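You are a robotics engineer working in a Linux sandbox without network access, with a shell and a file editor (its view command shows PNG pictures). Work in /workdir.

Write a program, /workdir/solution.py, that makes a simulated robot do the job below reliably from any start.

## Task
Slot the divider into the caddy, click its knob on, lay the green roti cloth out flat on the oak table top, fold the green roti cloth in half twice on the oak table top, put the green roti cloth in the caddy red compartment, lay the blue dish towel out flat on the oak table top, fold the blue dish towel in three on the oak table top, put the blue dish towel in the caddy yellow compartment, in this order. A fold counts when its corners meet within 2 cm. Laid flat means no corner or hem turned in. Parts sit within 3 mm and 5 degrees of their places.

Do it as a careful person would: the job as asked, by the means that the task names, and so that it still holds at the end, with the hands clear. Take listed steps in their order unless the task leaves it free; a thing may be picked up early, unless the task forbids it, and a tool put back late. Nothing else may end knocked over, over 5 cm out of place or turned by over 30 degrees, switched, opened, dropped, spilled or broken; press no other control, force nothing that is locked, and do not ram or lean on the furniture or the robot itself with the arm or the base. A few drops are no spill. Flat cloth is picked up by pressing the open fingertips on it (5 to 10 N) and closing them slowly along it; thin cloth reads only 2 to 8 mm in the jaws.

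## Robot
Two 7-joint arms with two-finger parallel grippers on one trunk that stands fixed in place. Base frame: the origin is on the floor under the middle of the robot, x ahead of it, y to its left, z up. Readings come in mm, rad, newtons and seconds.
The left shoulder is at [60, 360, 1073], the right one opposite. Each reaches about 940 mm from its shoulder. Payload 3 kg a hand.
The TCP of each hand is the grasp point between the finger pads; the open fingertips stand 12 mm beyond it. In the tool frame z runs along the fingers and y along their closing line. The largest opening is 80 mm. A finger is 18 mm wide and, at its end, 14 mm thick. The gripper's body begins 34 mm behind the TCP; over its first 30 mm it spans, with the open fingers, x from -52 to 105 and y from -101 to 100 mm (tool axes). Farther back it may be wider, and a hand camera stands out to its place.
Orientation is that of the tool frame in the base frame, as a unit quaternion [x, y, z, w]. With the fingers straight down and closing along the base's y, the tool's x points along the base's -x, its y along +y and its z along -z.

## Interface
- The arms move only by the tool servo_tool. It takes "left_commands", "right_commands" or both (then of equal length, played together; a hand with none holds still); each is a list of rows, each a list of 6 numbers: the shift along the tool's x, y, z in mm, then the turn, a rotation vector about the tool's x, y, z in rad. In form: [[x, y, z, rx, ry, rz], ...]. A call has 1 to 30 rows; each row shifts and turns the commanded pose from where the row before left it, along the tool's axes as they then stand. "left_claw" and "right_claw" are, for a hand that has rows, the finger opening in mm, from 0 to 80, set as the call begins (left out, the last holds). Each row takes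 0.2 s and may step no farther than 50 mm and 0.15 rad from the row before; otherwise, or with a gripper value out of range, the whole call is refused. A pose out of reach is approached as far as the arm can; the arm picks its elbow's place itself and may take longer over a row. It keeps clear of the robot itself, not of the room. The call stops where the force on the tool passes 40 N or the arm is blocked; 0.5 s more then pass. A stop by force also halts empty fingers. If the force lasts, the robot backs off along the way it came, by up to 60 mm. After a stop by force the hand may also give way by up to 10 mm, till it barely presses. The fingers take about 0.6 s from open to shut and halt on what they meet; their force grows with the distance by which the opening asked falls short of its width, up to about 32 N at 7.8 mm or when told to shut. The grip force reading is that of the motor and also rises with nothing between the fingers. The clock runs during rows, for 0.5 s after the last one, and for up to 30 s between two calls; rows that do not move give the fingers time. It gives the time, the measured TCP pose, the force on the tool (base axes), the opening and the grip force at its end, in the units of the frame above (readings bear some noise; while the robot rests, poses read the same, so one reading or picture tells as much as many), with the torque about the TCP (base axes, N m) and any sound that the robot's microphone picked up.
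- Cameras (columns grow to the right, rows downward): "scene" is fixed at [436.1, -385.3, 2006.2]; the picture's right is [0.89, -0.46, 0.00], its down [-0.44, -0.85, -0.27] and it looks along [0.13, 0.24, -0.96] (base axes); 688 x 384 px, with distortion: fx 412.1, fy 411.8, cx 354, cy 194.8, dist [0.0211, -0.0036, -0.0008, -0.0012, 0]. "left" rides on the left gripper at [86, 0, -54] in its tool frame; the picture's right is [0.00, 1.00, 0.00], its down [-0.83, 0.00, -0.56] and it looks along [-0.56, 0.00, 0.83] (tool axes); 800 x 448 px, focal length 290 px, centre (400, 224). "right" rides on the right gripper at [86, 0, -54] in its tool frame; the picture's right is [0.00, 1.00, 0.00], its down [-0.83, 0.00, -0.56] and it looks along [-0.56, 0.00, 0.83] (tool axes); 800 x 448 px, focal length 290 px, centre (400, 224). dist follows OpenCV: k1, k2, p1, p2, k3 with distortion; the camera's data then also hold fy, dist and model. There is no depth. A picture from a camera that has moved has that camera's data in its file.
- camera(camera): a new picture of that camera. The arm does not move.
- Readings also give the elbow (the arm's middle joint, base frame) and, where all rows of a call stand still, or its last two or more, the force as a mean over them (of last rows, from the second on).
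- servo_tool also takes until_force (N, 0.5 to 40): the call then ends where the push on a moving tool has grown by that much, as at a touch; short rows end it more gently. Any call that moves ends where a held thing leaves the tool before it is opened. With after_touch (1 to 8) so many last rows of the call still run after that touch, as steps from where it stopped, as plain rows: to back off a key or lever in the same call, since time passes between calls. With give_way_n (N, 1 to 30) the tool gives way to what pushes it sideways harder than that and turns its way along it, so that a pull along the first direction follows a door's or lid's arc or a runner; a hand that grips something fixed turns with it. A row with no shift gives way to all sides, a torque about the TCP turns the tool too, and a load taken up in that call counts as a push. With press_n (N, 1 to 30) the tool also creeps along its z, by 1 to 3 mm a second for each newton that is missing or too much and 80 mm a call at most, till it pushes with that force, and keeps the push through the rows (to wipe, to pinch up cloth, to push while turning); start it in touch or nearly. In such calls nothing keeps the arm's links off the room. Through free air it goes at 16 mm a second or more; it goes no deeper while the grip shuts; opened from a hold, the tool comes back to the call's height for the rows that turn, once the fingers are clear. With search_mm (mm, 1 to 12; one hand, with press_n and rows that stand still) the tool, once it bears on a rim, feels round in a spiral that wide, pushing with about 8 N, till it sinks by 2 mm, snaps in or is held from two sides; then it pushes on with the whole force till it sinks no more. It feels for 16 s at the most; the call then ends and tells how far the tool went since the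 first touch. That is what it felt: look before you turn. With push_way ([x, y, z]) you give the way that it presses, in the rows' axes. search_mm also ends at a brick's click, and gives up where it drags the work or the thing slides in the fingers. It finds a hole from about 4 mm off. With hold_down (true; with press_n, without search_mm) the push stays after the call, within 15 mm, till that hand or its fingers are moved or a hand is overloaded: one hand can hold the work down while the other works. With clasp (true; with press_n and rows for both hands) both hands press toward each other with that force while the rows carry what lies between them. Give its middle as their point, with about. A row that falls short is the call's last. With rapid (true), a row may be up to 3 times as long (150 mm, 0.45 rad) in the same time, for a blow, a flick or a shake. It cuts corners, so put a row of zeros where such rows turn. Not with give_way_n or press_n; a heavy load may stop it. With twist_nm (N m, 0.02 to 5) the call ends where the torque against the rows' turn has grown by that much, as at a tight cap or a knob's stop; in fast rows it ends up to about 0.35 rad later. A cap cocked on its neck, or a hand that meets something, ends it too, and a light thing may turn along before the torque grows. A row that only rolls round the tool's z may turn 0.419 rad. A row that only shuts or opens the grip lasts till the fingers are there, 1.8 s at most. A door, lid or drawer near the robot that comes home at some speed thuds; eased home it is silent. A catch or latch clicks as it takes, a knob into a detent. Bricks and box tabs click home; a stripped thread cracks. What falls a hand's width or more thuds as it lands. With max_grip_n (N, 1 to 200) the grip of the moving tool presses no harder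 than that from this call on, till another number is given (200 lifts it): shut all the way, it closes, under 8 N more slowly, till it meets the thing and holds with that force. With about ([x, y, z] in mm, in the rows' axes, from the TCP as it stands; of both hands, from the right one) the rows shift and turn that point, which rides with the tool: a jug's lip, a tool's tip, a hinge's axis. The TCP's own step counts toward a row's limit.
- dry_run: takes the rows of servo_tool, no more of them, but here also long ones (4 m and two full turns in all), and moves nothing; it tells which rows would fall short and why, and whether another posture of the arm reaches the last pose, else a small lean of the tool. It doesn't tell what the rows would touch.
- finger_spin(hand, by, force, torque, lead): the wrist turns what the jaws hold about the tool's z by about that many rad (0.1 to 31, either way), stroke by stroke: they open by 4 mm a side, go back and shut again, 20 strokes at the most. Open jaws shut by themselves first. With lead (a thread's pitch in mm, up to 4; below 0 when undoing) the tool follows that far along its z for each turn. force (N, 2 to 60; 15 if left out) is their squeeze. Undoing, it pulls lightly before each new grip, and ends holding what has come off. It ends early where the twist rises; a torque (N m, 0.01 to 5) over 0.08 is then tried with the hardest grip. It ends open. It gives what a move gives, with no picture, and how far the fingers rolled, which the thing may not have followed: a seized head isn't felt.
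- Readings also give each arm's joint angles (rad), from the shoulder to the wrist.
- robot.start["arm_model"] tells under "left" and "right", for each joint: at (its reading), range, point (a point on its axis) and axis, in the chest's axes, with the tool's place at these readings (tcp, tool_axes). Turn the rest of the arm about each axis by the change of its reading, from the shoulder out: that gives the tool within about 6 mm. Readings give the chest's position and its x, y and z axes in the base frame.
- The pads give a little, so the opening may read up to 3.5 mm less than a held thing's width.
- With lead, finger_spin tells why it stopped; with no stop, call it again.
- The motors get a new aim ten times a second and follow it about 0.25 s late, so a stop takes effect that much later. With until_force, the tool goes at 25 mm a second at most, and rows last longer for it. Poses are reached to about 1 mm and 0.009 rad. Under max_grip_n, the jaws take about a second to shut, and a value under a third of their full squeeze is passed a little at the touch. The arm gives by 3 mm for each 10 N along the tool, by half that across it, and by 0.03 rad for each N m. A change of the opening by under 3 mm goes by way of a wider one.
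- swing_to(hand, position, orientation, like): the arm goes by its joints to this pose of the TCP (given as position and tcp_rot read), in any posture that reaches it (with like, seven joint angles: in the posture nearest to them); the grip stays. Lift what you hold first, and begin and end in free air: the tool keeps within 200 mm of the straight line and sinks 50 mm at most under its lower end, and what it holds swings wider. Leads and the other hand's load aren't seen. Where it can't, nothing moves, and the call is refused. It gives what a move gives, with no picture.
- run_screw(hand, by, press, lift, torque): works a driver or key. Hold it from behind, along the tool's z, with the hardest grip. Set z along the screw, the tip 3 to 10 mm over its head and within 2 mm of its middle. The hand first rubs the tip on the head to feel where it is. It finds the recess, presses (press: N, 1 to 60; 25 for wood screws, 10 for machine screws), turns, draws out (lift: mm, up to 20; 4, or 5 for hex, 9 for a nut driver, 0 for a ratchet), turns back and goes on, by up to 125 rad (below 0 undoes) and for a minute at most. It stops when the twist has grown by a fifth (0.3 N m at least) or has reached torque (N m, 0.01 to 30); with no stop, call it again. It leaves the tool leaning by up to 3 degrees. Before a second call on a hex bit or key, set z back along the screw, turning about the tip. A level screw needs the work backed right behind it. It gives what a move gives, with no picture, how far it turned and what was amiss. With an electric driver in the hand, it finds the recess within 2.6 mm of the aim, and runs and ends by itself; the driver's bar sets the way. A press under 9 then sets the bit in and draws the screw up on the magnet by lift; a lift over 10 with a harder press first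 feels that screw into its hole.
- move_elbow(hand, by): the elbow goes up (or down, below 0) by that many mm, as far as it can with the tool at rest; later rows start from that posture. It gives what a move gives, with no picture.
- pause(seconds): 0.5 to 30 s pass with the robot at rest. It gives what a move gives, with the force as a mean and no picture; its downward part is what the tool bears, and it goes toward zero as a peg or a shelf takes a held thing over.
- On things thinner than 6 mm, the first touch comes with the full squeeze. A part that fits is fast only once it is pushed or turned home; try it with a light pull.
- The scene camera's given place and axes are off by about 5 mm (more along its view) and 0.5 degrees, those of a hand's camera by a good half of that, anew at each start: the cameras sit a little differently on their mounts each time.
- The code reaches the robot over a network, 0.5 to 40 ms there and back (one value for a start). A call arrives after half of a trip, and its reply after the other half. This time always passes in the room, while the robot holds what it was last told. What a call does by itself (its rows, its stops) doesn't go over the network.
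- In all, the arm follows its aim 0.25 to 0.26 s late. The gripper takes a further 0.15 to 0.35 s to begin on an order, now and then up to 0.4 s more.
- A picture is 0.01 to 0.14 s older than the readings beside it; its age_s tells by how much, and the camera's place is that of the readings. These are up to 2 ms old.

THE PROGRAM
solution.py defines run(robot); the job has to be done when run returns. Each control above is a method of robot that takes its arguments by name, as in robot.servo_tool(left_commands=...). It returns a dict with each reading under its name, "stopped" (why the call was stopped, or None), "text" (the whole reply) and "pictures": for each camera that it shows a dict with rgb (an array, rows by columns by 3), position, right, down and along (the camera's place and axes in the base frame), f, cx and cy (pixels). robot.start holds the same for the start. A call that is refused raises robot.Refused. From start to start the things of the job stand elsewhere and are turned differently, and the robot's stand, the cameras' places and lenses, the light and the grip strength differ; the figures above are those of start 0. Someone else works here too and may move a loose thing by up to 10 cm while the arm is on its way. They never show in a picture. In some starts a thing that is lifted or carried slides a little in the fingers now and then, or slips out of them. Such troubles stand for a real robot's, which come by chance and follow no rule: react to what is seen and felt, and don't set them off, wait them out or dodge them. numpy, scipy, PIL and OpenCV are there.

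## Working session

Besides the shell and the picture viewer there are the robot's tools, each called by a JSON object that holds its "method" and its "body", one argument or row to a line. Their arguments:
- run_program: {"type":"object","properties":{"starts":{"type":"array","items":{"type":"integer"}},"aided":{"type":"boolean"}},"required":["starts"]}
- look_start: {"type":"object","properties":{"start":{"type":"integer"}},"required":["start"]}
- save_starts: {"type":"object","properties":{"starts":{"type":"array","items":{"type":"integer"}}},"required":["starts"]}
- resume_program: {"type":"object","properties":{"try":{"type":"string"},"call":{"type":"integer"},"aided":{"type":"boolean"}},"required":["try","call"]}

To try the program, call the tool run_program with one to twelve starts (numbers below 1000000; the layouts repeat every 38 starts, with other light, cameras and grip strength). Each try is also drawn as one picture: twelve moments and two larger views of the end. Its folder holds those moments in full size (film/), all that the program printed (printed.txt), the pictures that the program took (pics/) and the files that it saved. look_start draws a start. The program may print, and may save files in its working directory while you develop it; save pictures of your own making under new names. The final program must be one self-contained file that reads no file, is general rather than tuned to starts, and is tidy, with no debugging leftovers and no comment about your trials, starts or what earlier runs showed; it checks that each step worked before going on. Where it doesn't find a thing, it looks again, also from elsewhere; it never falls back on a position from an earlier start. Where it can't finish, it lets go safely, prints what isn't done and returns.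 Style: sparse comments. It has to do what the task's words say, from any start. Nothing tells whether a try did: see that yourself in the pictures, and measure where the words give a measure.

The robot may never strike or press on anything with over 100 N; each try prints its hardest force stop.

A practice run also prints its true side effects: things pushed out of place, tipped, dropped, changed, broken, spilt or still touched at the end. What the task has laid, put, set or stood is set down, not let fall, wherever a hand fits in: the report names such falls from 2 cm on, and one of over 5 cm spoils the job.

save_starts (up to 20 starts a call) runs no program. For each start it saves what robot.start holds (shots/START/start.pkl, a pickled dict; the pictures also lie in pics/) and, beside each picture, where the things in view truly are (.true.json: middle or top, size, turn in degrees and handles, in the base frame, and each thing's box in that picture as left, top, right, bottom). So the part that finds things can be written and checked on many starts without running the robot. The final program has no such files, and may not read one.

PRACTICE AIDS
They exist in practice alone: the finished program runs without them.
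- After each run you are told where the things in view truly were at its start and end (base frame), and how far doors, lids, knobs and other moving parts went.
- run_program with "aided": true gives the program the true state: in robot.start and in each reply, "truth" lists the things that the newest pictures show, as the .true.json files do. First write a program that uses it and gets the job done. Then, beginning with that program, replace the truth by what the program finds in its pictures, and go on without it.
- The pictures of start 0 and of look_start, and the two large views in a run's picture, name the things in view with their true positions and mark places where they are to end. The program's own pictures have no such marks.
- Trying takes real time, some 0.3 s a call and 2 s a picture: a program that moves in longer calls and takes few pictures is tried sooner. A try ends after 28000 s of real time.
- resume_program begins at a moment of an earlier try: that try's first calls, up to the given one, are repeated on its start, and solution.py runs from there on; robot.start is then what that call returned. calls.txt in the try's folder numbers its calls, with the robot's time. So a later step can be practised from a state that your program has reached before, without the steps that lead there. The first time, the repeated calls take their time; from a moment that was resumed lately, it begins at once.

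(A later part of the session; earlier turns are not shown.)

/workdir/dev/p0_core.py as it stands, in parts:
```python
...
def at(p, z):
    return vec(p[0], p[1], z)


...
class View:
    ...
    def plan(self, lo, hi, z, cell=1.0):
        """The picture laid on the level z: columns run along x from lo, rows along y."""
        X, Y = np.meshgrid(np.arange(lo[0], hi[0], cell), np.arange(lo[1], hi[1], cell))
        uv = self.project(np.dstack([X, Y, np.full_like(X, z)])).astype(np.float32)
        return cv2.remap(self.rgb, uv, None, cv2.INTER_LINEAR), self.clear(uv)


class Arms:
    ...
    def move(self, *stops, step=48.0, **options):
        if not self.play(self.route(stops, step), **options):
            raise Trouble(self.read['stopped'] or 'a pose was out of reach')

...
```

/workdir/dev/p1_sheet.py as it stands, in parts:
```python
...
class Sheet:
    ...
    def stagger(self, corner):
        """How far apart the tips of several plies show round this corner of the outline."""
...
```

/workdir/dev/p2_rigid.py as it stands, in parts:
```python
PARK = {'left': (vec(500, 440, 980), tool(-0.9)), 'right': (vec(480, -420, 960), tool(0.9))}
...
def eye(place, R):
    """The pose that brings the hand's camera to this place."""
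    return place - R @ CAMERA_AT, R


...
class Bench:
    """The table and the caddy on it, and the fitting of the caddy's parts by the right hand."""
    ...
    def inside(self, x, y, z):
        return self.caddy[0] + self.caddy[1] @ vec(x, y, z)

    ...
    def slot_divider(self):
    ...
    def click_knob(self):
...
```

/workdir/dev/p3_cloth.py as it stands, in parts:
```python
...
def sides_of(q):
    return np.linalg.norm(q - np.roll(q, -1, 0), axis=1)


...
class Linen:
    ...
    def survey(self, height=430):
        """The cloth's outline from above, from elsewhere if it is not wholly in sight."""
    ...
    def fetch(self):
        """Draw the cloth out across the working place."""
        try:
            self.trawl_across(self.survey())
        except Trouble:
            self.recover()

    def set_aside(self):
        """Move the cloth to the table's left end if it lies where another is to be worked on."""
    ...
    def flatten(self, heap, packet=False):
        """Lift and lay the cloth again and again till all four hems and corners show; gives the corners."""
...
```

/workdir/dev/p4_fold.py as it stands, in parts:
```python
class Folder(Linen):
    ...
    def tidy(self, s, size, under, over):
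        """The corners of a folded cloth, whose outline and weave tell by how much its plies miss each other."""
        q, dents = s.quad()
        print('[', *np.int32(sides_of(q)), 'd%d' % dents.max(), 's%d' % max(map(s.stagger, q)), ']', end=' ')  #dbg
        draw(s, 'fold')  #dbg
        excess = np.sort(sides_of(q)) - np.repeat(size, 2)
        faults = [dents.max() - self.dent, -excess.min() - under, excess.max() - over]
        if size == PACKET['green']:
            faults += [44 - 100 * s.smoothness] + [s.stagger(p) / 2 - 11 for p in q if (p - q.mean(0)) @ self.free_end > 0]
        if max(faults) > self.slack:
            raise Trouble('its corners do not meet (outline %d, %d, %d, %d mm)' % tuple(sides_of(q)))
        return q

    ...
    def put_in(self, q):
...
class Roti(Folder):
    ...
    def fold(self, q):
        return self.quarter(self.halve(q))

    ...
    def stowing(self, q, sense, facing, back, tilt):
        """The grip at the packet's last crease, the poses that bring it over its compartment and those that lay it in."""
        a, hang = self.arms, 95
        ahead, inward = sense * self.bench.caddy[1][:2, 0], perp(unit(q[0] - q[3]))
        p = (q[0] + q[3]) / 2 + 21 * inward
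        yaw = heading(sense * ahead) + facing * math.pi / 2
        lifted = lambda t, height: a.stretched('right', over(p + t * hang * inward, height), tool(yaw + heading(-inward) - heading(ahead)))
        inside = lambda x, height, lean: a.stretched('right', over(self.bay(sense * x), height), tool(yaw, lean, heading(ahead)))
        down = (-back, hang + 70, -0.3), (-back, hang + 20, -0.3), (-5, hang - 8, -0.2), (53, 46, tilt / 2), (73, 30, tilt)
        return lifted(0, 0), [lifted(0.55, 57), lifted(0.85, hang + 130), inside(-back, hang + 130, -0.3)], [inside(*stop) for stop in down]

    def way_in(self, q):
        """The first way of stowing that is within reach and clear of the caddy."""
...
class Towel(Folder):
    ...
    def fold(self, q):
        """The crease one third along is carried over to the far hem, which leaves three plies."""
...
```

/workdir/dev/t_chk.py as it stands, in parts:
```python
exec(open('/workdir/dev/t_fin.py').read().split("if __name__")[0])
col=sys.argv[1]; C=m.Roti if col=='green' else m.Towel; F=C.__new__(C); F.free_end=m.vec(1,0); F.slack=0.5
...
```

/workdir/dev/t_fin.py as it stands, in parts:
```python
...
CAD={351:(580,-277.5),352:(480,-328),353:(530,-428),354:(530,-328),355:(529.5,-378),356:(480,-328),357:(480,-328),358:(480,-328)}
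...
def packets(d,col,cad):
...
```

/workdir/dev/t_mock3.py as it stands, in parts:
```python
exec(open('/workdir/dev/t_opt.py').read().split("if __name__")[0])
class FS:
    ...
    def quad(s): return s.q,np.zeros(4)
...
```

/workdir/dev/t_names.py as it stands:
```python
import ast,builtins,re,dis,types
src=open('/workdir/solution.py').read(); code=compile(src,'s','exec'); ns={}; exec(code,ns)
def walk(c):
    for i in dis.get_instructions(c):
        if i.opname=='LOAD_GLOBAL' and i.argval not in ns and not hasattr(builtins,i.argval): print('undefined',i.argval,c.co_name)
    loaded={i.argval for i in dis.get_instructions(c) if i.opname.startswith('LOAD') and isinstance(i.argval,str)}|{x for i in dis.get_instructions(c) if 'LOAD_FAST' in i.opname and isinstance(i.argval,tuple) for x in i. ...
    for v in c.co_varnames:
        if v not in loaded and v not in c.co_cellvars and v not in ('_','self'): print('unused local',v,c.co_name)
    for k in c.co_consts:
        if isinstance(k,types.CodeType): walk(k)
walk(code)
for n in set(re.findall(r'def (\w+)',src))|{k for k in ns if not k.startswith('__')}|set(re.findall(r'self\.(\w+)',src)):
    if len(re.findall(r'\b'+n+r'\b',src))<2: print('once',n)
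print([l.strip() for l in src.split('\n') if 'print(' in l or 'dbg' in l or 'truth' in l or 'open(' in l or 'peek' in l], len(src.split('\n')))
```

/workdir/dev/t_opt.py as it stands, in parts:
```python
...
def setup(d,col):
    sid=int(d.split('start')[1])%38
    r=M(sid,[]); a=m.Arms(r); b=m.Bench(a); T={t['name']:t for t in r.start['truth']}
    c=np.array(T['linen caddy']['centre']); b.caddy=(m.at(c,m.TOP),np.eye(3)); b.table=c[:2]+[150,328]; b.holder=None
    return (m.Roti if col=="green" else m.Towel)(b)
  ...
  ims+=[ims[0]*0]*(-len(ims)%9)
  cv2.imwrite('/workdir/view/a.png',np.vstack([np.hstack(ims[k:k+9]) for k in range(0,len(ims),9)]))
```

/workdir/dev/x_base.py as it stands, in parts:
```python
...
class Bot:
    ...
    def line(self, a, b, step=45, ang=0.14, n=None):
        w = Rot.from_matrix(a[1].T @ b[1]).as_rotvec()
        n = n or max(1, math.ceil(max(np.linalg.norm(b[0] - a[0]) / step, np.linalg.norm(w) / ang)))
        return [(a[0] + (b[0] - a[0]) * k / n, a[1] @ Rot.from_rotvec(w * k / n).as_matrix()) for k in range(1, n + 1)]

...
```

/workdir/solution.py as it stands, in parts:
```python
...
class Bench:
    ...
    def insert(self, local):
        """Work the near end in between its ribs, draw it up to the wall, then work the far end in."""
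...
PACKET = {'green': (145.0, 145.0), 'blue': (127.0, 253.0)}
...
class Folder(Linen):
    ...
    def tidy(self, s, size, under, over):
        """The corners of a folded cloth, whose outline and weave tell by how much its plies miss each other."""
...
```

```bash
cd /workdir; cat > dev/t_zoom.py <<'E'
exec(open('/workdir/dev/t_fin.py').read().split("if __name__")[0])
ims=[]
for st,ns in ((351,(416,444)),(353,(488,516)),(354,(292,320)),(355,(594,621))):
    col=[]
    for n,v,s,z in packets('/workdir/runs/052_start%d'%st,'green',np.array(CAD[st])):
        if n not in ns: continue
        c=s.quad()[0][1]+[-22,22]; S=480; cell=0.2; lo=c-48
        im=v.plan(lo,lo+97,z+3,cell)[0][:S,:S,::-1]; im=np.clip(im*(225/np.percentile(im,97)),0,255).astype(np.uint8)
        im=np.ascontiguousarray(im.transpose(1,0,2)[::-1,::-1]); cv2.line(im,(5,6),(105,6),(0,255,255),2); cv2.putText(im,'%d/%d'%(st,n),(5,25),0,0.5,(0,255,255),1); col.append(im)
    ims.append(np.vstack(col))
cv2.imwrite('view/a.png',np.hstack(ims))
E
python dev/t_zoom.py; cat dev/t_mock3.py; sed -n 1,40p dev/t_opt.py | cut -c1-220
```

```text
exec(open('/workdir/dev/t_opt.py').read().split("if __name__")[0])
class FS:
    smoothness=0.6
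    area=1
    def __init__(s,q): s.q=q
    def quad(s): return s.q,np.zeros(4)
    def stagger(s,c): return 0
_s=M.servo_tool
def st(s,**kw):
    r=_s(s,**kw)
    for h in m.HANDS: r[h+'_ft_force']=[0,0,9]
    return r
M.servo_tool=st
for sid in (0,29,26,3,4,5):
  for col,meth in (('green',14),('blue',0)):
    MD=meth
    G=setup('start%d'%sid,col); a=G.arms; m.CLOSE=False; m.draw=lambda *x:None; m.wide_spy=m.spy=m.jaws=lambda *x:None
    W,L=m.SIZE[col]; f=G.place(L,max(W,257))
    box=lambda c,u,l,w: np.array([c+x*l/2*u+y*w/2*m.perp(u) for x,y in((-1,-1),(1,-1),(1,1),(-1,1))])
    q=box(f.centre,f.u,L,W)
    seq=[lambda:box(G.last,m.way(0.2),290,148),lambda:box(G.last,m.way(0),145,145)] if col=='green' else [lambda:box(f.point(127,0),f.u,127,253)]
    G.survey=lambda h=0: FS(seq.pop(0)()); m.closeups=lambda *x:None
    G.free_corner=lambda h,hem,out,side,depth=0,half=145:(hem+half*side,0)
    import io,contextlib
    try:
      with contextlib.redirect_stdout(io.StringIO()):
        st_=''
        m.LEAD=lambda F:MD; q=G.fold(q); G.stow(q)
      print(sid,col,meth,G.table.round(),'ok',st_,getattr(G,'spine',np.zeros(2)).round(1),end=' | ')
    except m.Trouble as e: print(sid,col,meth,G.table.round(),e,end=' | ')
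  print()
exec(open('/workdir/dev/t_mock.py').read().split('for sid in')[0])
import cv2, lk
def view(d,n):
    f=glob.glob(d+'/k%03d_*.pkl'%n)[0]; v=m.View.__new__(m.View); v.__dict__.update(pickle.load(open(f,'rb'))); v.rgb=cv2.imread(lk.pics(d)[n-1])[:,:,::-1].copy(); return v
def surveys(d,col):
    n=0
    for l in open(d+'/log.txt'):
        if l.startswith('look'): n=int(l.split()[1])
        if l.startswith('survey '+col): yield n
def setup(d,col):
    sid=int(d.split('start')[1])%38
    r=M(sid,[]); a=m.Arms(r); b=m.Bench(a); T={t['name']:t for t in r.start['truth']}
    c=np.array(T['linen caddy']['centre']); b.caddy=(m.at(c,m.TOP),np.eye(3)); b.table=c[:2]+[150,328]; b.holder=None
    return (m.Roti if col=="green" else m.Towel)(b)
def sheet(G,v,col):
    xy=v.hit(np.array([400,150]),732)[:2]
    return m.Sheet(v,col,np.maximum(G.table-m.TABLE+10,xy-450),np.minimum(G.table+m.TABLE-10,xy+450),732)
if __name__=='__main__':
  col=sys.argv[1]; ims=[]
  for name in sys.argv[2:]:
    d='/workdir/runs/'+name; G=setup(d,col)
    for n in surveys(d,col):
        s=sheet(G,view(d,n),col)
        if s.area>0.85*np.prod(m.SIZE[col]): continue
        o=sorted(G.options(s,14),key=lambda o:-o[0])
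        im=np.ascontiguousarray(np.clip(s.img[:,:,::-1]*1.2,0,255).astype(np.uint8)); pt=lambda p:tuple(int(x) for x in p-s.lo)
        for k0,mm in s.hems: cv2.polylines(im,[np.int32((s.rim-s.lo-3*s.inward)[(k0+np.arange(mm))%len(s.rim)])],False,(0,255,255),2)
        for c in s.corners: cv2.circle(im,pt(c.point),int(4+12*c.square),(0,0,255),2)
        if o:
            for p,R in o[0][1].values(): cv2.circle(im,pt(p),9,(255,0,255),-1)
        im=cv2.getRectSubPix(cv2.copyMakeBorder(im,300,300,300,300,0),(500,500),tuple(s.middle-s.lo+300))
        im=cv2.resize(np.ascontiguousarray(im.transpose(1,0,2)[::-1,::-1]),(215,215),interpolation=cv2.INTER_AREA)
        cv2.putText(im,'%s %d '%(name[-3:],n)+('%s %d'%(o[0][4],o[0][0]) if o else '-'),(3,210),0,0.45,(0,255,255),1); ims.append(im)
  ims+=[ims[0]*0]*(-len(ims)%9)
  cv2.imwrite('/workdir/view/a.png',np.vstack([np.hstack(ims[k:k+9]) for k in range(0,len(ims),9)]))
```

View /workdir/view/a.png

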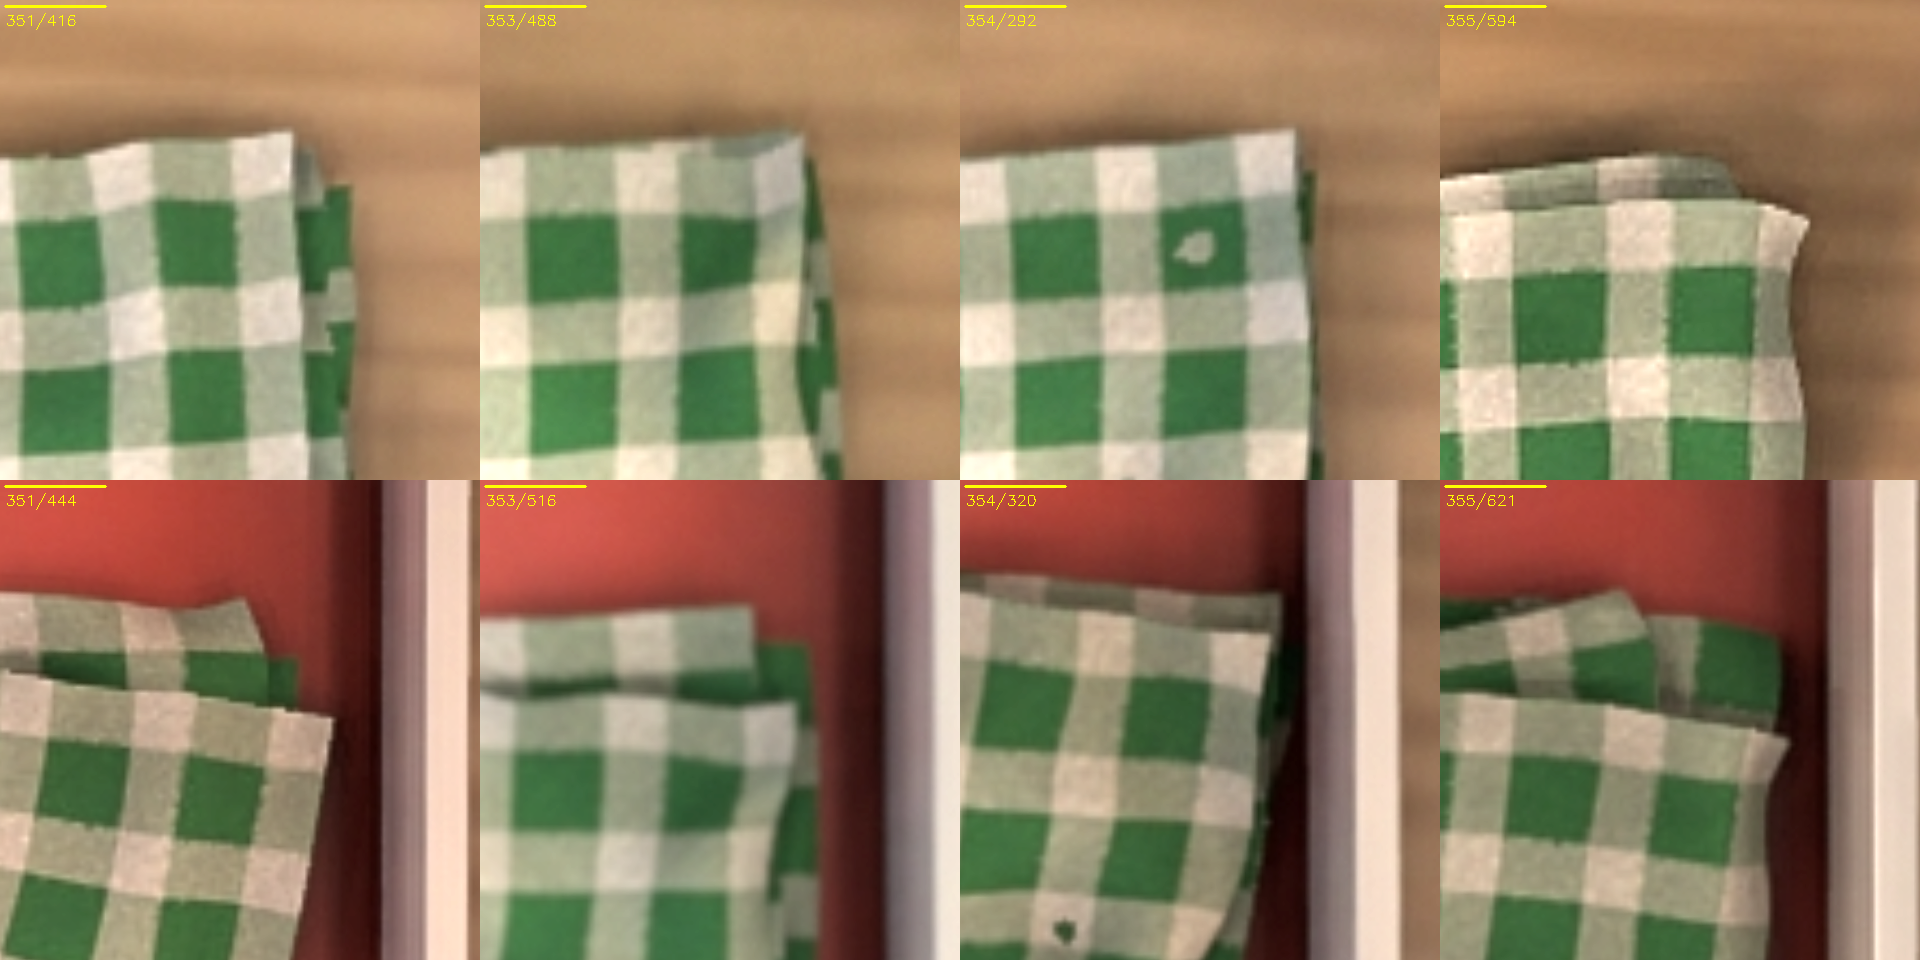

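```bash
cd /workdir; python - <<'E'
def sub(f, pairs):
    s=open(f).read()
    for a,b in pairs:
        assert s.count(a)==1,(f,a,s.count(a))
        s=s.replace(a,b)
    open(f,'w').write(s)
sub('dev/p4_fold.py',[
("""            faults += [44 - 100 * s.smoothness] + [s.stagger(p) / 2 - 11 for p in q if (p - q.mean(0)) @ self.free_end > 0]
""","""            faults += [44 - 100 * s.smoothness, 1.5 * (np.ptp(sides_of(q)[::2]) - 10)]
            faults += [s.stagger(p) / 2 - 11 for p in q if (p - q.mean(0)) @ self.free_end > 0]
"""),
("(-back, hang + 70, -0.3), (-back, hang + 20, -0.3), (-5, hang - 8, -0.2), (53","(-back, hang + 70, 0), (-back, hang + 20, 0), (-5, hang - 8, 0), (53"),
("inside(-back, hang + 130, -0.3)]","inside(-back, hang + 130, 0)]"),
])
E
FINAL=1 dev/build.sh p0_core.py p1_solid.py p1_sheet.py p2_rigid.py p3_cloth.py p4_fold.py p5_main.py; cp solution.py dev/sol_053_clean.py
cat > dev/t_reach.py <<'E'
exec(open('/workdir/dev/t_opt.py').read().split("if __name__")[0])
import itertools
G=setup('start0','green'); a=G.arms
for cx in (430,480,530,580,630):
  for cy in (-278,-328,-378,-428):
    G.bench.caddy=(m.at((cx,cy),730),np.eye(3)); G.bench.table=G.table=np.array([cx+150.,cy+328]); c=np.array([535,cy+328+60]); q=c+73*np.array([[-1,-1],[1,-1],[1,1],[-1,1]])
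    a.move({'right':m.PARK['right']})
    try:
        g,carry,down=G.way_in(q); print(cx,cy,int(down[0][0][0]-cx),np.round([R[0,2] for p,R in down],2),end=' | ')
    except m.Trouble as e: print(cx,cy,e,end=' | ')
  print()
E
python dev/t_reach.py
cat >> solution.py <<'E'


whole_job = run


def run(robot):
    if not robot.start.get('truth'):
        return whole_job(robot)
    global PATIENCE
    PATIENCE = 270

    class Lenient(Roti):
        def flaws(self, s):
            short, blunt = Roti.flaws(self, s)
            return short - 4, blunt - 4 * (blunt < 14)
    arms = Arms(robot)
    bench = Bench(arms)
    try:
        bench.survey()
        bench.slot_divider()
        bench.click_knob()
        roti = Lenient(bench)
        roti.fetch()
        Towel(bench).set_aside()
        roti.slack = 16
        roti.put_in(roti.fold(roti.flatten(False)))
    except Trouble as reason:
        print(reason)
E
python dev/t_names.py | tail -2 | cut -c1-200; timeout 60 python dev/t_mock3.py 2>&1 | tail -2 | cut -c1-200
```

```text
1602 ../solution.py
430 -278 120 [ 0.    0.    0.   -0.2  -0.39] | 430 -328 120 [ 0.    0.    0.   -0.2  -0.39] | 430 -378 120 [ 0.    0.    0.   -0.2  -0.39] | 430 -428 120 [ 0.    0.    0.   -0.2  -0.39] | 
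480 -278 120 [ 0.    0.    0.   -0.2  -0.39] | 480 -328 120 [ 0.    0.    0.   -0.2  -0.39] | 480 -378 120 [ 0.    0.    0.   -0.2  -0.39] | 480 -428 120 [ 0.    0.    0.   -0.2  -0.39] | 
530 -278 120 [ 0.    0.    0.   -0.2  -0.39] | 530 -328 120 [ 0.    0.    0.   -0.2  -0.39] | 530 -378 120 [ 0.    0.    0.   -0.2  -0.39] | 530 -428 120 [ 0.    0.    0.   -0.2  -0.39] | 
580 -278 120 [ 0.    0.    0.   -0.2  -0.39] | 580 -328 120 [ 0.    0.    0.   -0.2  -0.39] | 580 -378 120 [ 0.    0.    0.   -0.2  -0.39] | 580 -428 120 [ 0.    0.    0.   -0.2  -0.39] | 
630 -278 120 [ 0.    0.    0.   -0.2  -0.39] | 630 -328 120 [ 0.    0.    0.   -0.2  -0.39] | 630 -378 120 [ 0.    0.    0.   -0.2  -0.39] | 630 -428 120 [ 0.    0.    0.   -0.2  -0.39] | 
unused local opening plans
["print(f'Starting over with the {self.colour} cloth: {reason}')", "print(f'Not done ({reason}):', '; '.join(STEPS[fitted + sum(cloth.done for cloth in cloths):]))", "print(f'The hands may not be clea
4 green 14 [630.   0.] ok  [0. 0.] | 4 blue 0 [630.   0.] ok  [0. 0.] | 
5 green 14 [630.   0.] ok  [0. 0.] | 5 blue 0 [630.   0.] ok  [0. 0.] | 
```

```bash
cd /workdir && ls runs | tail -12 && diff dev/sol_053_clean.py solution.py; wc -l solution.py
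```

```text
051_start344
051_start346
051_start347
051_start348
052_start351
052_start352
052_start353
052_start354
052_start355
052_start356
052_start357
052_start358
1602a1603,1630
> 
> 
> whole_job = run
> 
> 
> def run(robot):
>     if not robot.start.get('truth'):
>         return whole_job(robot)
>     global PATIENCE
>     PATIENCE = 270
> 
>     class Lenient(Roti):
>         def flaws(self, s):
>             short, blunt = Roti.flaws(self, s)
>             return short - 4, blunt - 4 * (blunt < 14)
>     arms = Arms(robot)
>     bench = Bench(arms)
>     try:
>         bench.survey()
>         bench.slot_divider()
>         bench.click_knob()
>         roti = Lenient(bench)
>         roti.fetch()
>         Towel(bench).set_aside()
>         roti.slack = 16
>         roti.put_in(roti.fold(roti.flatten(False)))
>     except Trouble as reason:
>         print(reason)
1630 solution.py
```

```bash
cd /workdir && ls runs | tail -3 && grep -n "def stowing" -A48 solution.py | head -130
```

```text
052_start356
052_start357
052_start358
1490:    def stowing(self, q, sense, facing, back, tilt):
1491-        """The grip at the packet's last crease, the poses that bring it over its compartment and those that lay it in."""
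1492-        a, hang = self.arms, 95
1493-        ahead, inward = sense * self.bench.caddy[1][:2, 0], perp(unit(q[0] - q[3]))
1494-        p = (q[0] + q[3]) / 2 + 21 * inward
1495-        yaw = heading(sense * ahead) + facing * math.pi / 2
1496-        lifted = lambda t, height: a.stretched('right', over(p + t * hang * inward, height), tool(yaw + heading(-inward) - heading(ahead)))
1497-        inside = lambda x, height, lean: a.stretched('right', over(self.bay(sense * x), height), tool(yaw, lean, heading(ahead)))
1498-        down = (-back, hang + 70, 0), (-back, hang + 20, 0), (-5, hang - 8, 0), (53, 46, tilt / 2), (73, 30, tilt)
1499-        return lifted(0, 0), [lifted(0.55, 57), lifted(0.85, hang + 130), inside(-back, hang + 130, 0)], [inside(*stop) for stop in down]
1500-
1501-    def way_in(self, q):
1502-        """The first way of stowing that is within reach and clear of the caddy."""
1503-        a = self.arms
1504-        for back, tilt, sense, facing in itertools.product((120, 95, 60), (0.4, 0.2), (1, -1), (1, -1)):
1505-            grip, carry, down = self.stowing(q, sense, facing, back, tilt)
1506-            poses = [(grip[0] + 110 * UP, grip[1]), grip] + carry + down
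1507-            if (all(abs(a.roll('right', p, R)) < 2.7 and a.spare('right', p, R) > 0 for p, R in poses)
1508-                    and self.roomy([grip] + [pose for pair in zip(down, down[1:]) for pose in a.line('right', *pair, 25)])
1509-                    and a.can(*[{'right': pose} for pose in poses])):
1510-                self.free_end = -sense * self.bench.caddy[1][:2, 0]
1511-                return grip, carry, down
1512-        raise Trouble('its compartment is out of reach')
1513-
1514-    def stow(self, q):
1515-        """Pinch all plies with the right hand and lay the packet into its compartment, dragging."""
1516-        a = self.arms
1517-        for _ in range(3):
1518-            a.move(a.rise(), {'left': ASIDE['left'], 'right': PARK['right']})
1519-            (p, R), carry, down = self.way_in(q)
1520-            if self.pinch({'right': (p[:2], R)}, 60, SLOWLY, perp(unit(q[0] - q[3]))):
1521-                break
1522-            q = self.survey(280).quad()[0]
1523-        else:
1524-            raise Trouble('the pinch would not take')
1525-        a.move(*[{'right': pose} for pose in carry], step=28)
1526-        a.hold(['right'], 3)
1527-        a.move(*[{'right': pose} for pose in down], step=22)
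1528-        a.hold(['right'], 3, claw=56)
1529-
1530-
1531-class Towel(Folder):
1532-    colour, spill, dent = 'blue', 19, 21
1533-
1534-    def fold(self, q):
1535-        """The crease one third along is carried over to the far hem, which leaves three plies."""
1536-        def plans(q, opening, inset):
1537-            hem = (q[1] + q[2]) / 2
1538-
```

{"method": "run_program", "body": {
  "starts": [352,354,355,356,357],
  "aided": true
}}

```text
start 352: the program ran to its end; ended at 420 s after 239 calls; force stops 0; side effects: none; picture: runs/053_start352/film.png
truly, at the start (base frame, mm): caddy divider middle [765.0, -244.0, 767.0], turned 21.0 degrees; divider knob middle [738.0, 24.0, 742.0], turned 7.0 degrees; green roti cloth middle [431.0, 416.0, 748.0]; oak table top top [630.0, 0.0, 730.0], turned -90.0 degrees; caddy red compartment top [480.0, -417.0, 736.0], turned -90.0 degrees; blue dish towel middle [728.0, 300.0, 748.0]; caddy yellow compartment top [480.0, -230.0, 736.0], turned -90.0 degrees; linen caddy middle [480.0, -328.0, 755.0], turned -90.0 degrees; divider holder middle [765.0, -244.0, 741.0], turned -69.0 degrees
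truly, at the end (base frame, mm): caddy divider middle [479.0, -321.0, 767.0], turned -90.0 degrees; divider knob middle [479.0, -321.0, 799.0], turned -22.0 degrees; green roti cloth middle [435.0, -418.0, 743.0]; oak table top top [630.0, 0.0, 730.0], turned -90.0 degrees; caddy red compartment top [480.0, -418.0, 736.0], turned -90.0 degrees; blue dish towel middle [677.0, 460.0, 742.0]; caddy yellow compartment top [480.0, -231.0, 736.0], turned -90.0 degrees; linen caddy middle [480.0, -329.0, 755.0], turned -90.0 degrees; turmeric cup middle [575.0, 675.0, 753.0], turned -90.0 degrees; saffron cup middle [660.0, 675.0, 753.0], turned -90.0 degrees; divider holder middle [765.0, -244.0, 741.0], turned -69.0 degrees

start 354: the program ran to its end; ended at 408 s after 238 calls; force stops 0; side effects: none; picture: runs/053_start354/film.png
truly, at the start (base frame, mm): caddy divider middle [787.0, -269.0, 767.0], turned -2.0 degrees; divider knob middle [693.0, 32.0, 742.0], turned 45.0 degrees; green roti cloth middle [464.0, 338.0, 747.0]; oak table top top [680.0, 0.0, 730.0], turned -90.0 degrees; caddy red compartment top [530.0, -417.0, 736.0], turned -90.0 degrees; blue dish towel middle [750.0, 289.0, 747.0]; caddy yellow compartment top [530.0, -230.0, 736.0], turned -90.0 degrees; linen caddy middle [530.0, -328.0, 755.0], turned -90.0 degrees
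truly, at the end (base frame, mm): caddy divider middle [531.0, -320.0, 767.0], turned -90.0 degrees; divider knob middle [531.0, -320.0, 799.0], turned 13.0 degrees; green roti cloth middle [475.0, -422.0, 740.0]; oak table top top [680.0, 0.0, 730.0], turned -90.0 degrees; caddy red compartment top [530.0, -418.0, 736.0], turned -90.0 degrees; blue dish towel middle [655.0, 477.0, 740.0]; caddy yellow compartment top [530.0, -231.0, 736.0], turned -90.0 degrees; linen caddy middle [530.0, -328.0, 755.0], turned -90.0 degrees; chilli cup middle [540.0, 675.0, 753.0], turned -90.0 degrees; turmeric cup middle [625.0, 675.0, 753.0], turned -90.0 degrees; divider holder middle [787.0, -269.0, 741.0], turned -93.0 degrees; saffron cup middle [710.0, 675.0, 753.0], turned -90.0 degrees; nigella cup middle [540.0, 755.0, 753.0], turned -90.0 degrees; sumac cup middle [625.0, 755.0, 753.0], turned -90.0 degrees; cumin cup middle [710.0, 755.0, 753.0], turned -90.0 degrees

start 355: the program ran to its end; ended at 328 s after 193 calls; force stops 0; side effects: none; picture: runs/053_start355/film.png
truly, at the start (base frame, mm): caddy divider middle [841.0, -260.0, 767.0], turned -4.0 degrees; divider knob middle [615.0, -59.0, 742.0], turned -120.0 degrees; green roti cloth middle [489.0, 334.0, 747.0]; oak table top top [680.0, -50.0, 730.0], turned -90.0 degrees; caddy red compartment top [530.0, -467.0, 736.0], turned -90.0 degrees; blue dish towel middle [811.0, 221.0, 747.0]; caddy yellow compartment top [530.0, -280.0, 736.0], turned -90.0 degrees; linen caddy middle [530.0, -378.0, 755.0], turned -90.0 degrees; divider holder middle [841.0, -260.0, 741.0], turned -94.0 degrees
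truly, at the end (base frame, mm): caddy divider middle [530.0, -371.0, 767.0], turned -90.0 degrees; divider knob middle [530.0, -371.0, 799.0], turned -148.0 degrees; green roti cloth middle [494.0, -472.0, 741.0]; oak table top top [680.0, -50.0, 730.0], turned -90.0 degrees; caddy red compartment top [529.0, -468.0, 736.0], turned -90.0 degrees; blue dish towel middle [646.0, 403.0, 742.0]; caddy yellow compartment top [529.0, -281.0, 736.0], turned -90.0 degrees; linen caddy middle [529.0, -378.0, 755.0], turned -90.0 degrees; divider holder middle [842.0, -260.0, 741.0], turned -95.0 degrees
its corners do not meet (outline 159, 166, 137, 141 mm)

start 356: the program ran to its end; ended at 377 s after 213 calls; force stops 0; side effects: none; picture: runs/053_start356/film.png
truly, at the start (base frame, mm): caddy divider middle [823.0, -183.0, 767.0], turned -15.0 degrees; divider knob middle [690.0, -73.0, 742.0], turned -84.0 degrees; green roti cloth middle [427.0, 408.0, 746.0]; oak table top top [630.0, 0.0, 730.0], turned -90.0 degrees; caddy red compartment top [480.0, -417.0, 736.0], turned -90.0 degrees; blue dish towel middle [726.0, 217.0, 748.0]; caddy yellow compartment top [480.0, -230.0, 736.0], turned -90.0 degrees; linen caddy middle [480.0, -328.0, 755.0], turned -90.0 degrees; divider holder middle [823.0, -183.0, 741.0], turned -105.0 degrees
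truly, at the end (base frame, mm): caddy divider middle [479.0, -319.0, 767.0], turned -90.0 degrees; divider knob middle [479.0, -319.0, 799.0], turned -108.0 degrees; green roti cloth middle [559.0, 50.0, 736.0]; oak table top top [630.0, 0.0, 730.0], turned -90.0 degrees; caddy red compartment top [480.0, -417.0, 736.0], turned -90.0 degrees; blue dish towel middle [652.0, 478.0, 742.0]; caddy yellow compartment top [479.0, -230.0, 736.0], turned -90.0 degrees; linen caddy middle [479.0, -328.0, 755.0], turned -90.0 degrees; divider holder middle [823.0, -182.0, 741.0], turned -105.0 degrees
its corners do not meet (outline 158, 165, 141, 141 mm)

start 357: the program ran to its end; ended at 283 s after 150 calls; force stops 0; side effects: roti cloth is still touched; picture: runs/053_start357/film.png
truly, at the start (base frame, mm): caddy divider middle [711.0, -220.0, 767.0], turned 0.0 degrees; divider knob middle [839.0, -25.0, 742.0], turned -12.0 degrees; green roti cloth middle [473.0, 384.0, 748.0]; oak table top top [630.0, 0.0, 730.0], turned -90.0 degrees; caddy red compartment top [480.0, -417.0, 736.0], turned -90.0 degrees; blue dish towel middle [705.0, 340.0, 746.0]; caddy yellow compartment top [480.0, -230.0, 736.0], turned -90.0 degrees; divider holder middle [711.0, -220.0, 741.0], turned -90.0 degrees; linen caddy middle [480.0, -328.0, 755.0], turned -90.0 degrees
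truly, at the end (base frame, mm): caddy divider middle [480.0, -320.0, 767.0], turned -90.0 degrees; divider knob middle [480.0, -320.0, 799.0], turned -35.0 degrees; green roti cloth middle [628.0, 143.0, 732.0]; oak table top top [630.0, 0.0, 730.0], turned -90.0 degrees; caddy red compartment top [479.0, -417.0, 736.0], turned -90.0 degrees; blue dish towel middle [695.0, 471.0, 746.0]; caddy yellow compartment top [479.0, -230.0, 736.0], turned -90.0 degrees; divider holder middle [713.0, -221.0, 741.0], turned -90.0 degrees
time has run out
```

```bash
cd /workdir && cp solution.py dev/sol_053_hook.py && cp dev/sol_053_clean.py solution.py && timeout 60 python dev/t_fin.py green 053_; cat dev/t_fin.py | head -40; tail -25 solution.py
```

```text
import sys,glob,json,os,cv2,numpy as np
sys.path.insert(0,'/workdir'); import solution as m
CAD={351:(580,-277.5),352:(480,-328),353:(530,-428),354:(530,-328),355:(529.5,-378),356:(480,-328),357:(480,-328),358:(480,-328)}
def views(d):
    for f in sorted(glob.glob(d+'/pics/*.png'),key=lambda f:int(os.path.basename(f).split('_')[0])):
        if 'scene' in f: continue
        j=json.load(open(f[:-4]+'.json')); v=m.View.__new__(m.View)
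        v.origin=np.array(j['position'],float); v.axes=np.array([j['right'],j['down'],j['along']]).T; v.f=j['f']; v.centre=np.array([j['cx'],j['cy']]); v.width=80; v.file=f
        yield int(os.path.basename(f).split('_')[0]),v
def packets(d,col,cad):
    table=np.array(cad)+[150,328]
    for n,v in views(d):
        h=v.origin[2]-730
        if v.axes[2,2]>-0.9 or not 250<h<400: continue
        v.rgb=np.ascontiguousarray(cv2.imread(v.file)[:,:,::-1])
        fence=None; z=732; c=v.hit(np.array([400,200]),732)[:2]
        if abs(h-300)<9 and 'right' in v.file and abs(v.origin[1]-(cad[1]+np.mean(m.BAY[col])-40))<40:
            fence=np.array([cad+m.vec(x*145,y) for x,y in zip((-1,1,1,-1),np.repeat(m.BAY[col]+m.vec(2,-2),2))]); z=739.5
        elif c[1]<table[1]-80: continue
        try: s=m.Sheet(v,col,np.maximum(table-m.TABLE+10,c-300),np.minimum(table+m.TABLE-10,c+300),z,fence)
        except m.Trouble: continue
        if s.area and 0.7<s.area/np.prod(m.PACKET[col])<1.35 and (fence is not None or s.quad()[1].max()<30): yield n,v,s,z
if __name__=='__main__':
  col=sys.argv[1]; ims=[]
  for d in sorted(glob.glob('/workdir/runs/%s*'%sys.argv[2])):
    for n,v,s,z in packets(d,col,np.array(CAD[int(d[-3:])])):
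        q,dents=s.quad(); sp=[s.stagger(p) for p in q]
        H=np.ptp(s.rim,axis=0).max()/2+14; lo=(s.rim.min(0)+s.rim.max(0))/2-H; S=280 if col=='green' else 495; cell=2*H/S
        im=np.ascontiguousarray(v.plan(lo,lo+2*H+1,z,cell)[0][:S,:S,::-1]); im=np.clip(im*(215/np.percentile(im,97)),0,255).astype(np.uint8)
        im=np.ascontiguousarray(im.transpose(1,0,2)[::-1,::-1]); cv2.line(im,(5,6),(5+int(20/cell),6),(0,255,255),2)
        cv2.putText(im,'%s/%d d%d s%s %s'%(d[-3:],n,dents.max(),','.join('%d'%x for x in sp),' '.join('%d'%x for x in m.sides_of(q))),(2,S-4),0,0.38,(0,255,255),1); ims.append(im)
  N=7 if col=='green' else 4
  ims+=[ims[0]*0]*(-len(ims)%N)
  cv2.imwrite('/workdir/view/%s.png'%col,np.vstack([np.hstack(ims[k:k+N]) for k in range(0,len(ims),N)]))
        if GENTLY + 0.2 < arms.width(h) < 30:
            arms.play(arms.route([{h: (over(arms.aim[h][0], 12), arms.aim[h][1])}], 10), until_force=4)
            arms.hold([h], 3, claw=50)
    arms.play(arms.route([arms.rise(200)]))


def run(robot):
    arms = Arms(robot)
    bench, cloths, fitted = Bench(arms), [], 0
    try:
        bench.survey()
        for fit in (bench.slot_divider, bench.click_knob):
            fit()
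            fitted += 1
        roti, towel = cloths = Roti(bench), Towel(bench)
        roti.fetch()
        towel.set_aside()
        roti.put_away(heap=False)
        towel.put_away(heap=True)
    except Exception as reason:
        print(f'Not done ({reason}):', '; '.join(STEPS[fitted + sum(cloth.done for cloth in cloths):]))
    try:
        withdraw(arms)
    except Trouble as reason:
        print(f'The hands may not be clear ({reason})')
```

View /workdir/view/green.png

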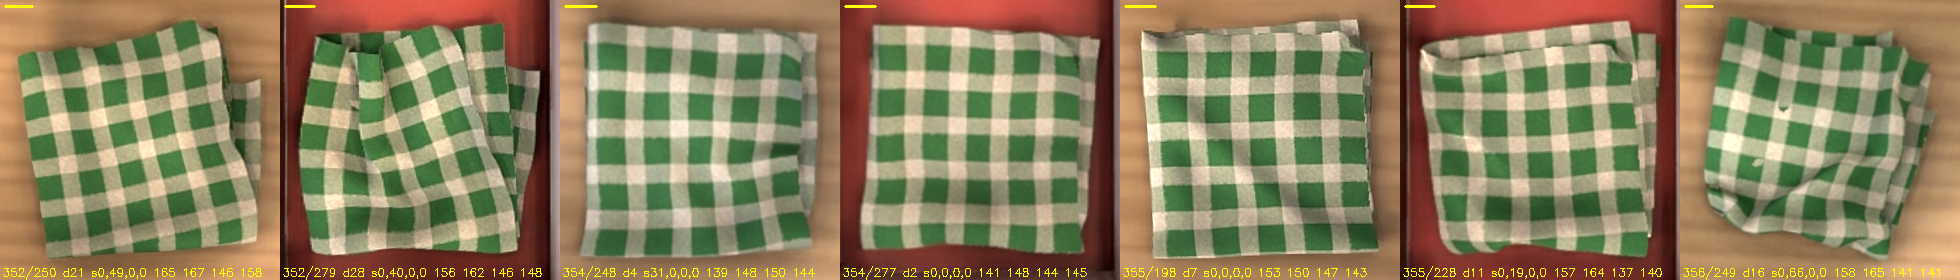

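```bash
cd /workdir && grep -n "def flaws" -A22 solution.py | head -60; grep -n "slack" solution.py; grep -n "def put_in" -A62 solution.py; cat runs/053_start352/printed.txt; timeout 40 python dev/t_names.py; timeout 60 python dev/t_mock3.py | tail -8
```

```text
1254:    def flaws(self, s):
1255-        """By how much the outline falls short of the cloth's full shape: at its worst side, and at each corner."""
1256-        q, dents = s.quad()
1257-        sides = sides_of(q) if sides_of(q)[0] < sides_of(q)[1] else np.roll(sides_of(q), 1)
1258-        short = np.tile(SIZE[s.colour], 2) - sides
1259-        blunt = np.linalg.norm(s.rim[:, None] - q, axis=2).min(0)
1260-        return max(dents.max() * (dents.max() > blunt.max() + 3), short.max() - 3, (short[:2] + short[2:]).max() / 2), blunt
1261-
1262-    def flatten(self, heap, packet=False):
1263-        """Lift and lay the cloth again and again till all four hems and corners show; gives the corners."""
1264-        full, best, stalls, misses, brushed, allowed = np.prod(SIZE[self.colour]), 0, 0, 0, 0, 9
1265-        for _ in range(LIFTS):
1266-            if self.arms.read['clock'] > PATIENCE:
1267-                raise Trouble('time has run out')
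1268-            try:
1269-                s = self.survey()
1270-                (short, blunt), q = self.flaws(s), s.quad()[0]
1271-                flaw, crosswise = max(short, blunt.max()), sides_of(q)[1] > sides_of(q)[0] + 60
1272-                if flaw < allowed and not crosswise:
1273-                    return q
1274-                nearly = s.area > 0.82 * full
1275-                heap = heap and not nearly
1276-                ear = q[blunt.argmax()] if nearly and short < 25 and allowed < blunt.max() < 50 else None
1308:    done = slack = 0
1347:        if max(faults) > self.slack:
1378:            self.done, self.slack = 0, attempt / 2
1437:        straight = max(flaw - 13, other - 13, abs(norm(left - right) - size + 4) - 14) < 2 * self.slack
1359:    def put_in(self, q):
1360-        if not self.look_into_bay()[1]:
1361-            self.bench.find_caddy()
1362-            self.look_into_bay()
1363-        self.stow(q)
1364-        self.last = self.bay()
1365-        self.arms.move(self.arms.rise(150))
1366-        self.arms.move({'left': PARK['left']})
1367-        view, _ = self.look_into_bay()
1368-        across = np.repeat(BAY[self.colour] + vec(2, -2), 2)
1369-        fence = np.array([self.bench.inside(x * (HALF[0] - WALL - 2), y, 0)[:2] for x, y in zip((-1, 1, 1, -1), across)])
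1370-        s = Sheet(view, self.colour, np.maximum(self.bay() - 300, self.table - TABLE + 10), self.bay() + 300, TOP + FLOOR + 4, fence)
1371-        if not s.area:
1372-            raise Trouble('it is not in its compartment')
1373-        self.tidy(s, PACKET[self.colour], 20, self.spill)
1374-
1375-    def put_away(self, heap):
1376-        """Lay flat, fold and stow; whatever goes wrong on the way, start over."""
1377-        for attempt in range(TRIES):
1378-            self.done, self.slack = 0, attempt / 2
1379-            flat = self.flatten(heap or attempt > 0, attempt > 0)
1380-            try:
1381-                self.done = 1
1382-                packet = self.fold(flat)
1383-                self.done = 2
1384-                self.put_in(packet)
1385-                self.done = 3
1386-                return
1387-            except Trouble as reason:
1388-                self.recover()
1389-                if attempt == TRIES - 1:
1390-                    raise
1391-                print(f'Starting over with the {self.colour} cloth: {reason}')
1392-
1393-
1394-class Roti(Folder):
1395-    colour, spill, dent = 'green', 16, 15
1396-
1397-    def fold(self, q):
1398-        return self.quarter(self.halve(q))
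1399-
1400-    def free_corner(self, h, hem, out, side):
1401-        """The corner of the half that has been laid down, and by how much its edges are out of true."""
1402-        fence = np.array([hem + x * out + y * side for x, y in ((-90, 0), (100, 0), (100, 230), (-90, 230))])
1403-        s = Sheet(self.arms.look(h), self.colour, hem - 260, hem + 260, TOP + 2, fence)
1404-        if not s.area:
1405-            return hem + 145 * side, math.inf
1406-        q, dents = s.quad()
1407-        k = np.argmax(q @ (side - out))
1408-        skew = unit(q[k - 1] - q[k]) @ unit(q[(k + 1) % 4] - q[k])
1409-        return q[k], max(dents.max(), 55 * abs(skew)) + 20 * (not s.whole)
1410-
1411-    def halve(self, q):
1412-        """Hang the cloth up by a hem, lay its lower half down, turn back and lay the held corners on the free ones.
1413-        The lower hem is left showing a little, so that the fingers can bear on both plies for the next fold."""
1414-        a, size, bearing, tab = self.arms, SIZE[self.colour][0], 0.2, 34
1415-        out = perp(way(bearing))
1416-        hang, fold = size - tab, size / 2 - tab
1417-        hem = vec(max(575, self.edge + 165), np.clip(self.border + 90, 50, 100))
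1418-
1419-        def back(hem, angle):
1420-            arc = (-0.04, 1.05, 0), (0.29, 0.88, 0), (0.61, 0.58, 0.1), (0.83, 0.36, 0.25), (1, 0.22, 0.5)
1421-            return [(hem + (size / 2 - 2 - x * (fold - 1)) * perp(way(angle)), angle, z * fold, -tilt) for x, z, tilt in arc]
unused local view edges
unused local pose edges
unused local opening plans
unused local opening plans
["print(f'Starting over with the {self.colour} cloth: {reason}')", "print(f'Not done ({reason}):', '; '.join(STEPS[fitted + sum(cloth.done for cloth in cloths):]))", "print(f'The hands may not be clear ({reason})')"] 1603
0 green 14 [680. -50.] ok  [0. 0.] | 0 blue 0 [680. -50.] ok  [0. 0.] | 
29 green 14 [780.   0.] ok  [0. 0.] | 29 blue 0 [780.   0.] ok  [0. 0.] | 
26 green 14 [580. -50.] ok  [0. 0.] | 26 blue 0 [580. -50.] ok  [0. 0.] | 
3 green 14 [730. -50.] ok  [0. 0.] | 3 blue 0 [730. -50.] ok  [0. 0.] | 
4 green 14 [630.   0.] ok  [0. 0.] | 4 blue 0 [630.   0.] ok  [0. 0.] | 
5 green 14 [630.   0.] ok  [0. 0.] | 5 blue 0 [630.   0.] ok  [0. 0.] | 
```

```bash
cd /workdir && sed -n 1332,1358p solution.py; grep -n "self.tidy(" solution.py; cat > dev/t_last.py <<'E'
import sys,glob,numpy as np
sys.path.insert(0,'/workdir'); sys.path.insert(0,'/workdir/dev')
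import solution as m, t_fin as F
for d in sorted(glob.glob('/workdir/runs/053_*')):
    for n,v,s,z in F.packets(d,'green',np.array(F.CAD[int(d[-3:])])):
        r=m.Roti.__new__(m.Roti); need=None
        for k in np.arange(0,20,0.5):
            r.slack=k
            try:
                r.tidy(s,m.PACKET['green'],*((20,r.spill) if z>735 else (14,r.spill))); need=k; break
            except m.Trouble: pass
        print(d[-3:],n,'bay' if z>735 else 'table','passes from slack',need)
E
timeout 90 python dev/t_last.py
```

```text
            grips, stops, sweep = self.choose(plans(q, opening, inset), lean)
            if self.pinch(grips, opening, **how):
                return stops, sweep
            s = self.survey(370)
            q = s.quad()[0]
        raise Trouble('the pinch would not take')

    def tidy(self, s, size, under, over):
        """The corners of a folded cloth, whose outline and weave tell by how much its plies miss each other."""
        q, dents = s.quad()
        excess = np.sort(sides_of(q)) - np.repeat(size, 2)
        faults = [dents.max() - self.dent, -excess.min() - under, excess.max() - over]
        if size == PACKET['green']:
            faults += [44 - 100 * s.smoothness, 1.5 * (np.ptp(sides_of(q)[::2]) - 10)]
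            faults += [s.stagger(p) / 2 - 11 for p in q if (p - q.mean(0)) @ self.free_end > 0]
        if max(faults) > self.slack:
            raise Trouble('its corners do not meet (outline %d, %d, %d, %d mm)' % tuple(sides_of(q)))
        return q

    def bay(self, x=0.0, y=0.0):
        return self.bench.inside(x, np.mean(BAY[self.colour]) + y, 0)[:2]

    def look_into_bay(self):
        """A view of the compartment from above, and whether the caddy was found in it."""
        view = self.look_down('right', self.bay(0, -25), 300, 1.57)
        return view, self.bench.refit(view)

1373:        self.tidy(s, PACKET[self.colour], 20, self.spill)
1444:        return self.tidy(self.survey(370), (145, 290), 12, 15)
1488:        return self.tidy(s, PACKET[self.colour], 12, 14)
1548:        return self.tidy(self.survey(360), PACKET[self.colour], 16, 18)
Traceback (most recent call last):
  File "/workdir/dev/t_last.py", line 10, in <module>
    r.tidy(s,m.PACKET['green'],*((20,r.spill) if z>735 else (14,r.spill))); need=k; break
    ~~~~~~^^^^^^^^^^^^^^^^^^^^^^^^^^^^^^^^^^^^^^^^^^^^^^^^^^^^^^^^^^^^^^^^
  File "/workdir/solution.py", line 1346, in tidy
    faults += [s.stagger(p) / 2 - 11 for p in q if (p - q.mean(0)) @ self.free_end > 0]
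                                                   ~~~~~~~~~~~~~~~~^~~~~~~~~~~~~~~
ValueError: matmul: Input operand 1 does not have enough dimensions (has 0, gufunc core with signature (n?,k),(k,m?)->(n?,m?) requires 1)
```

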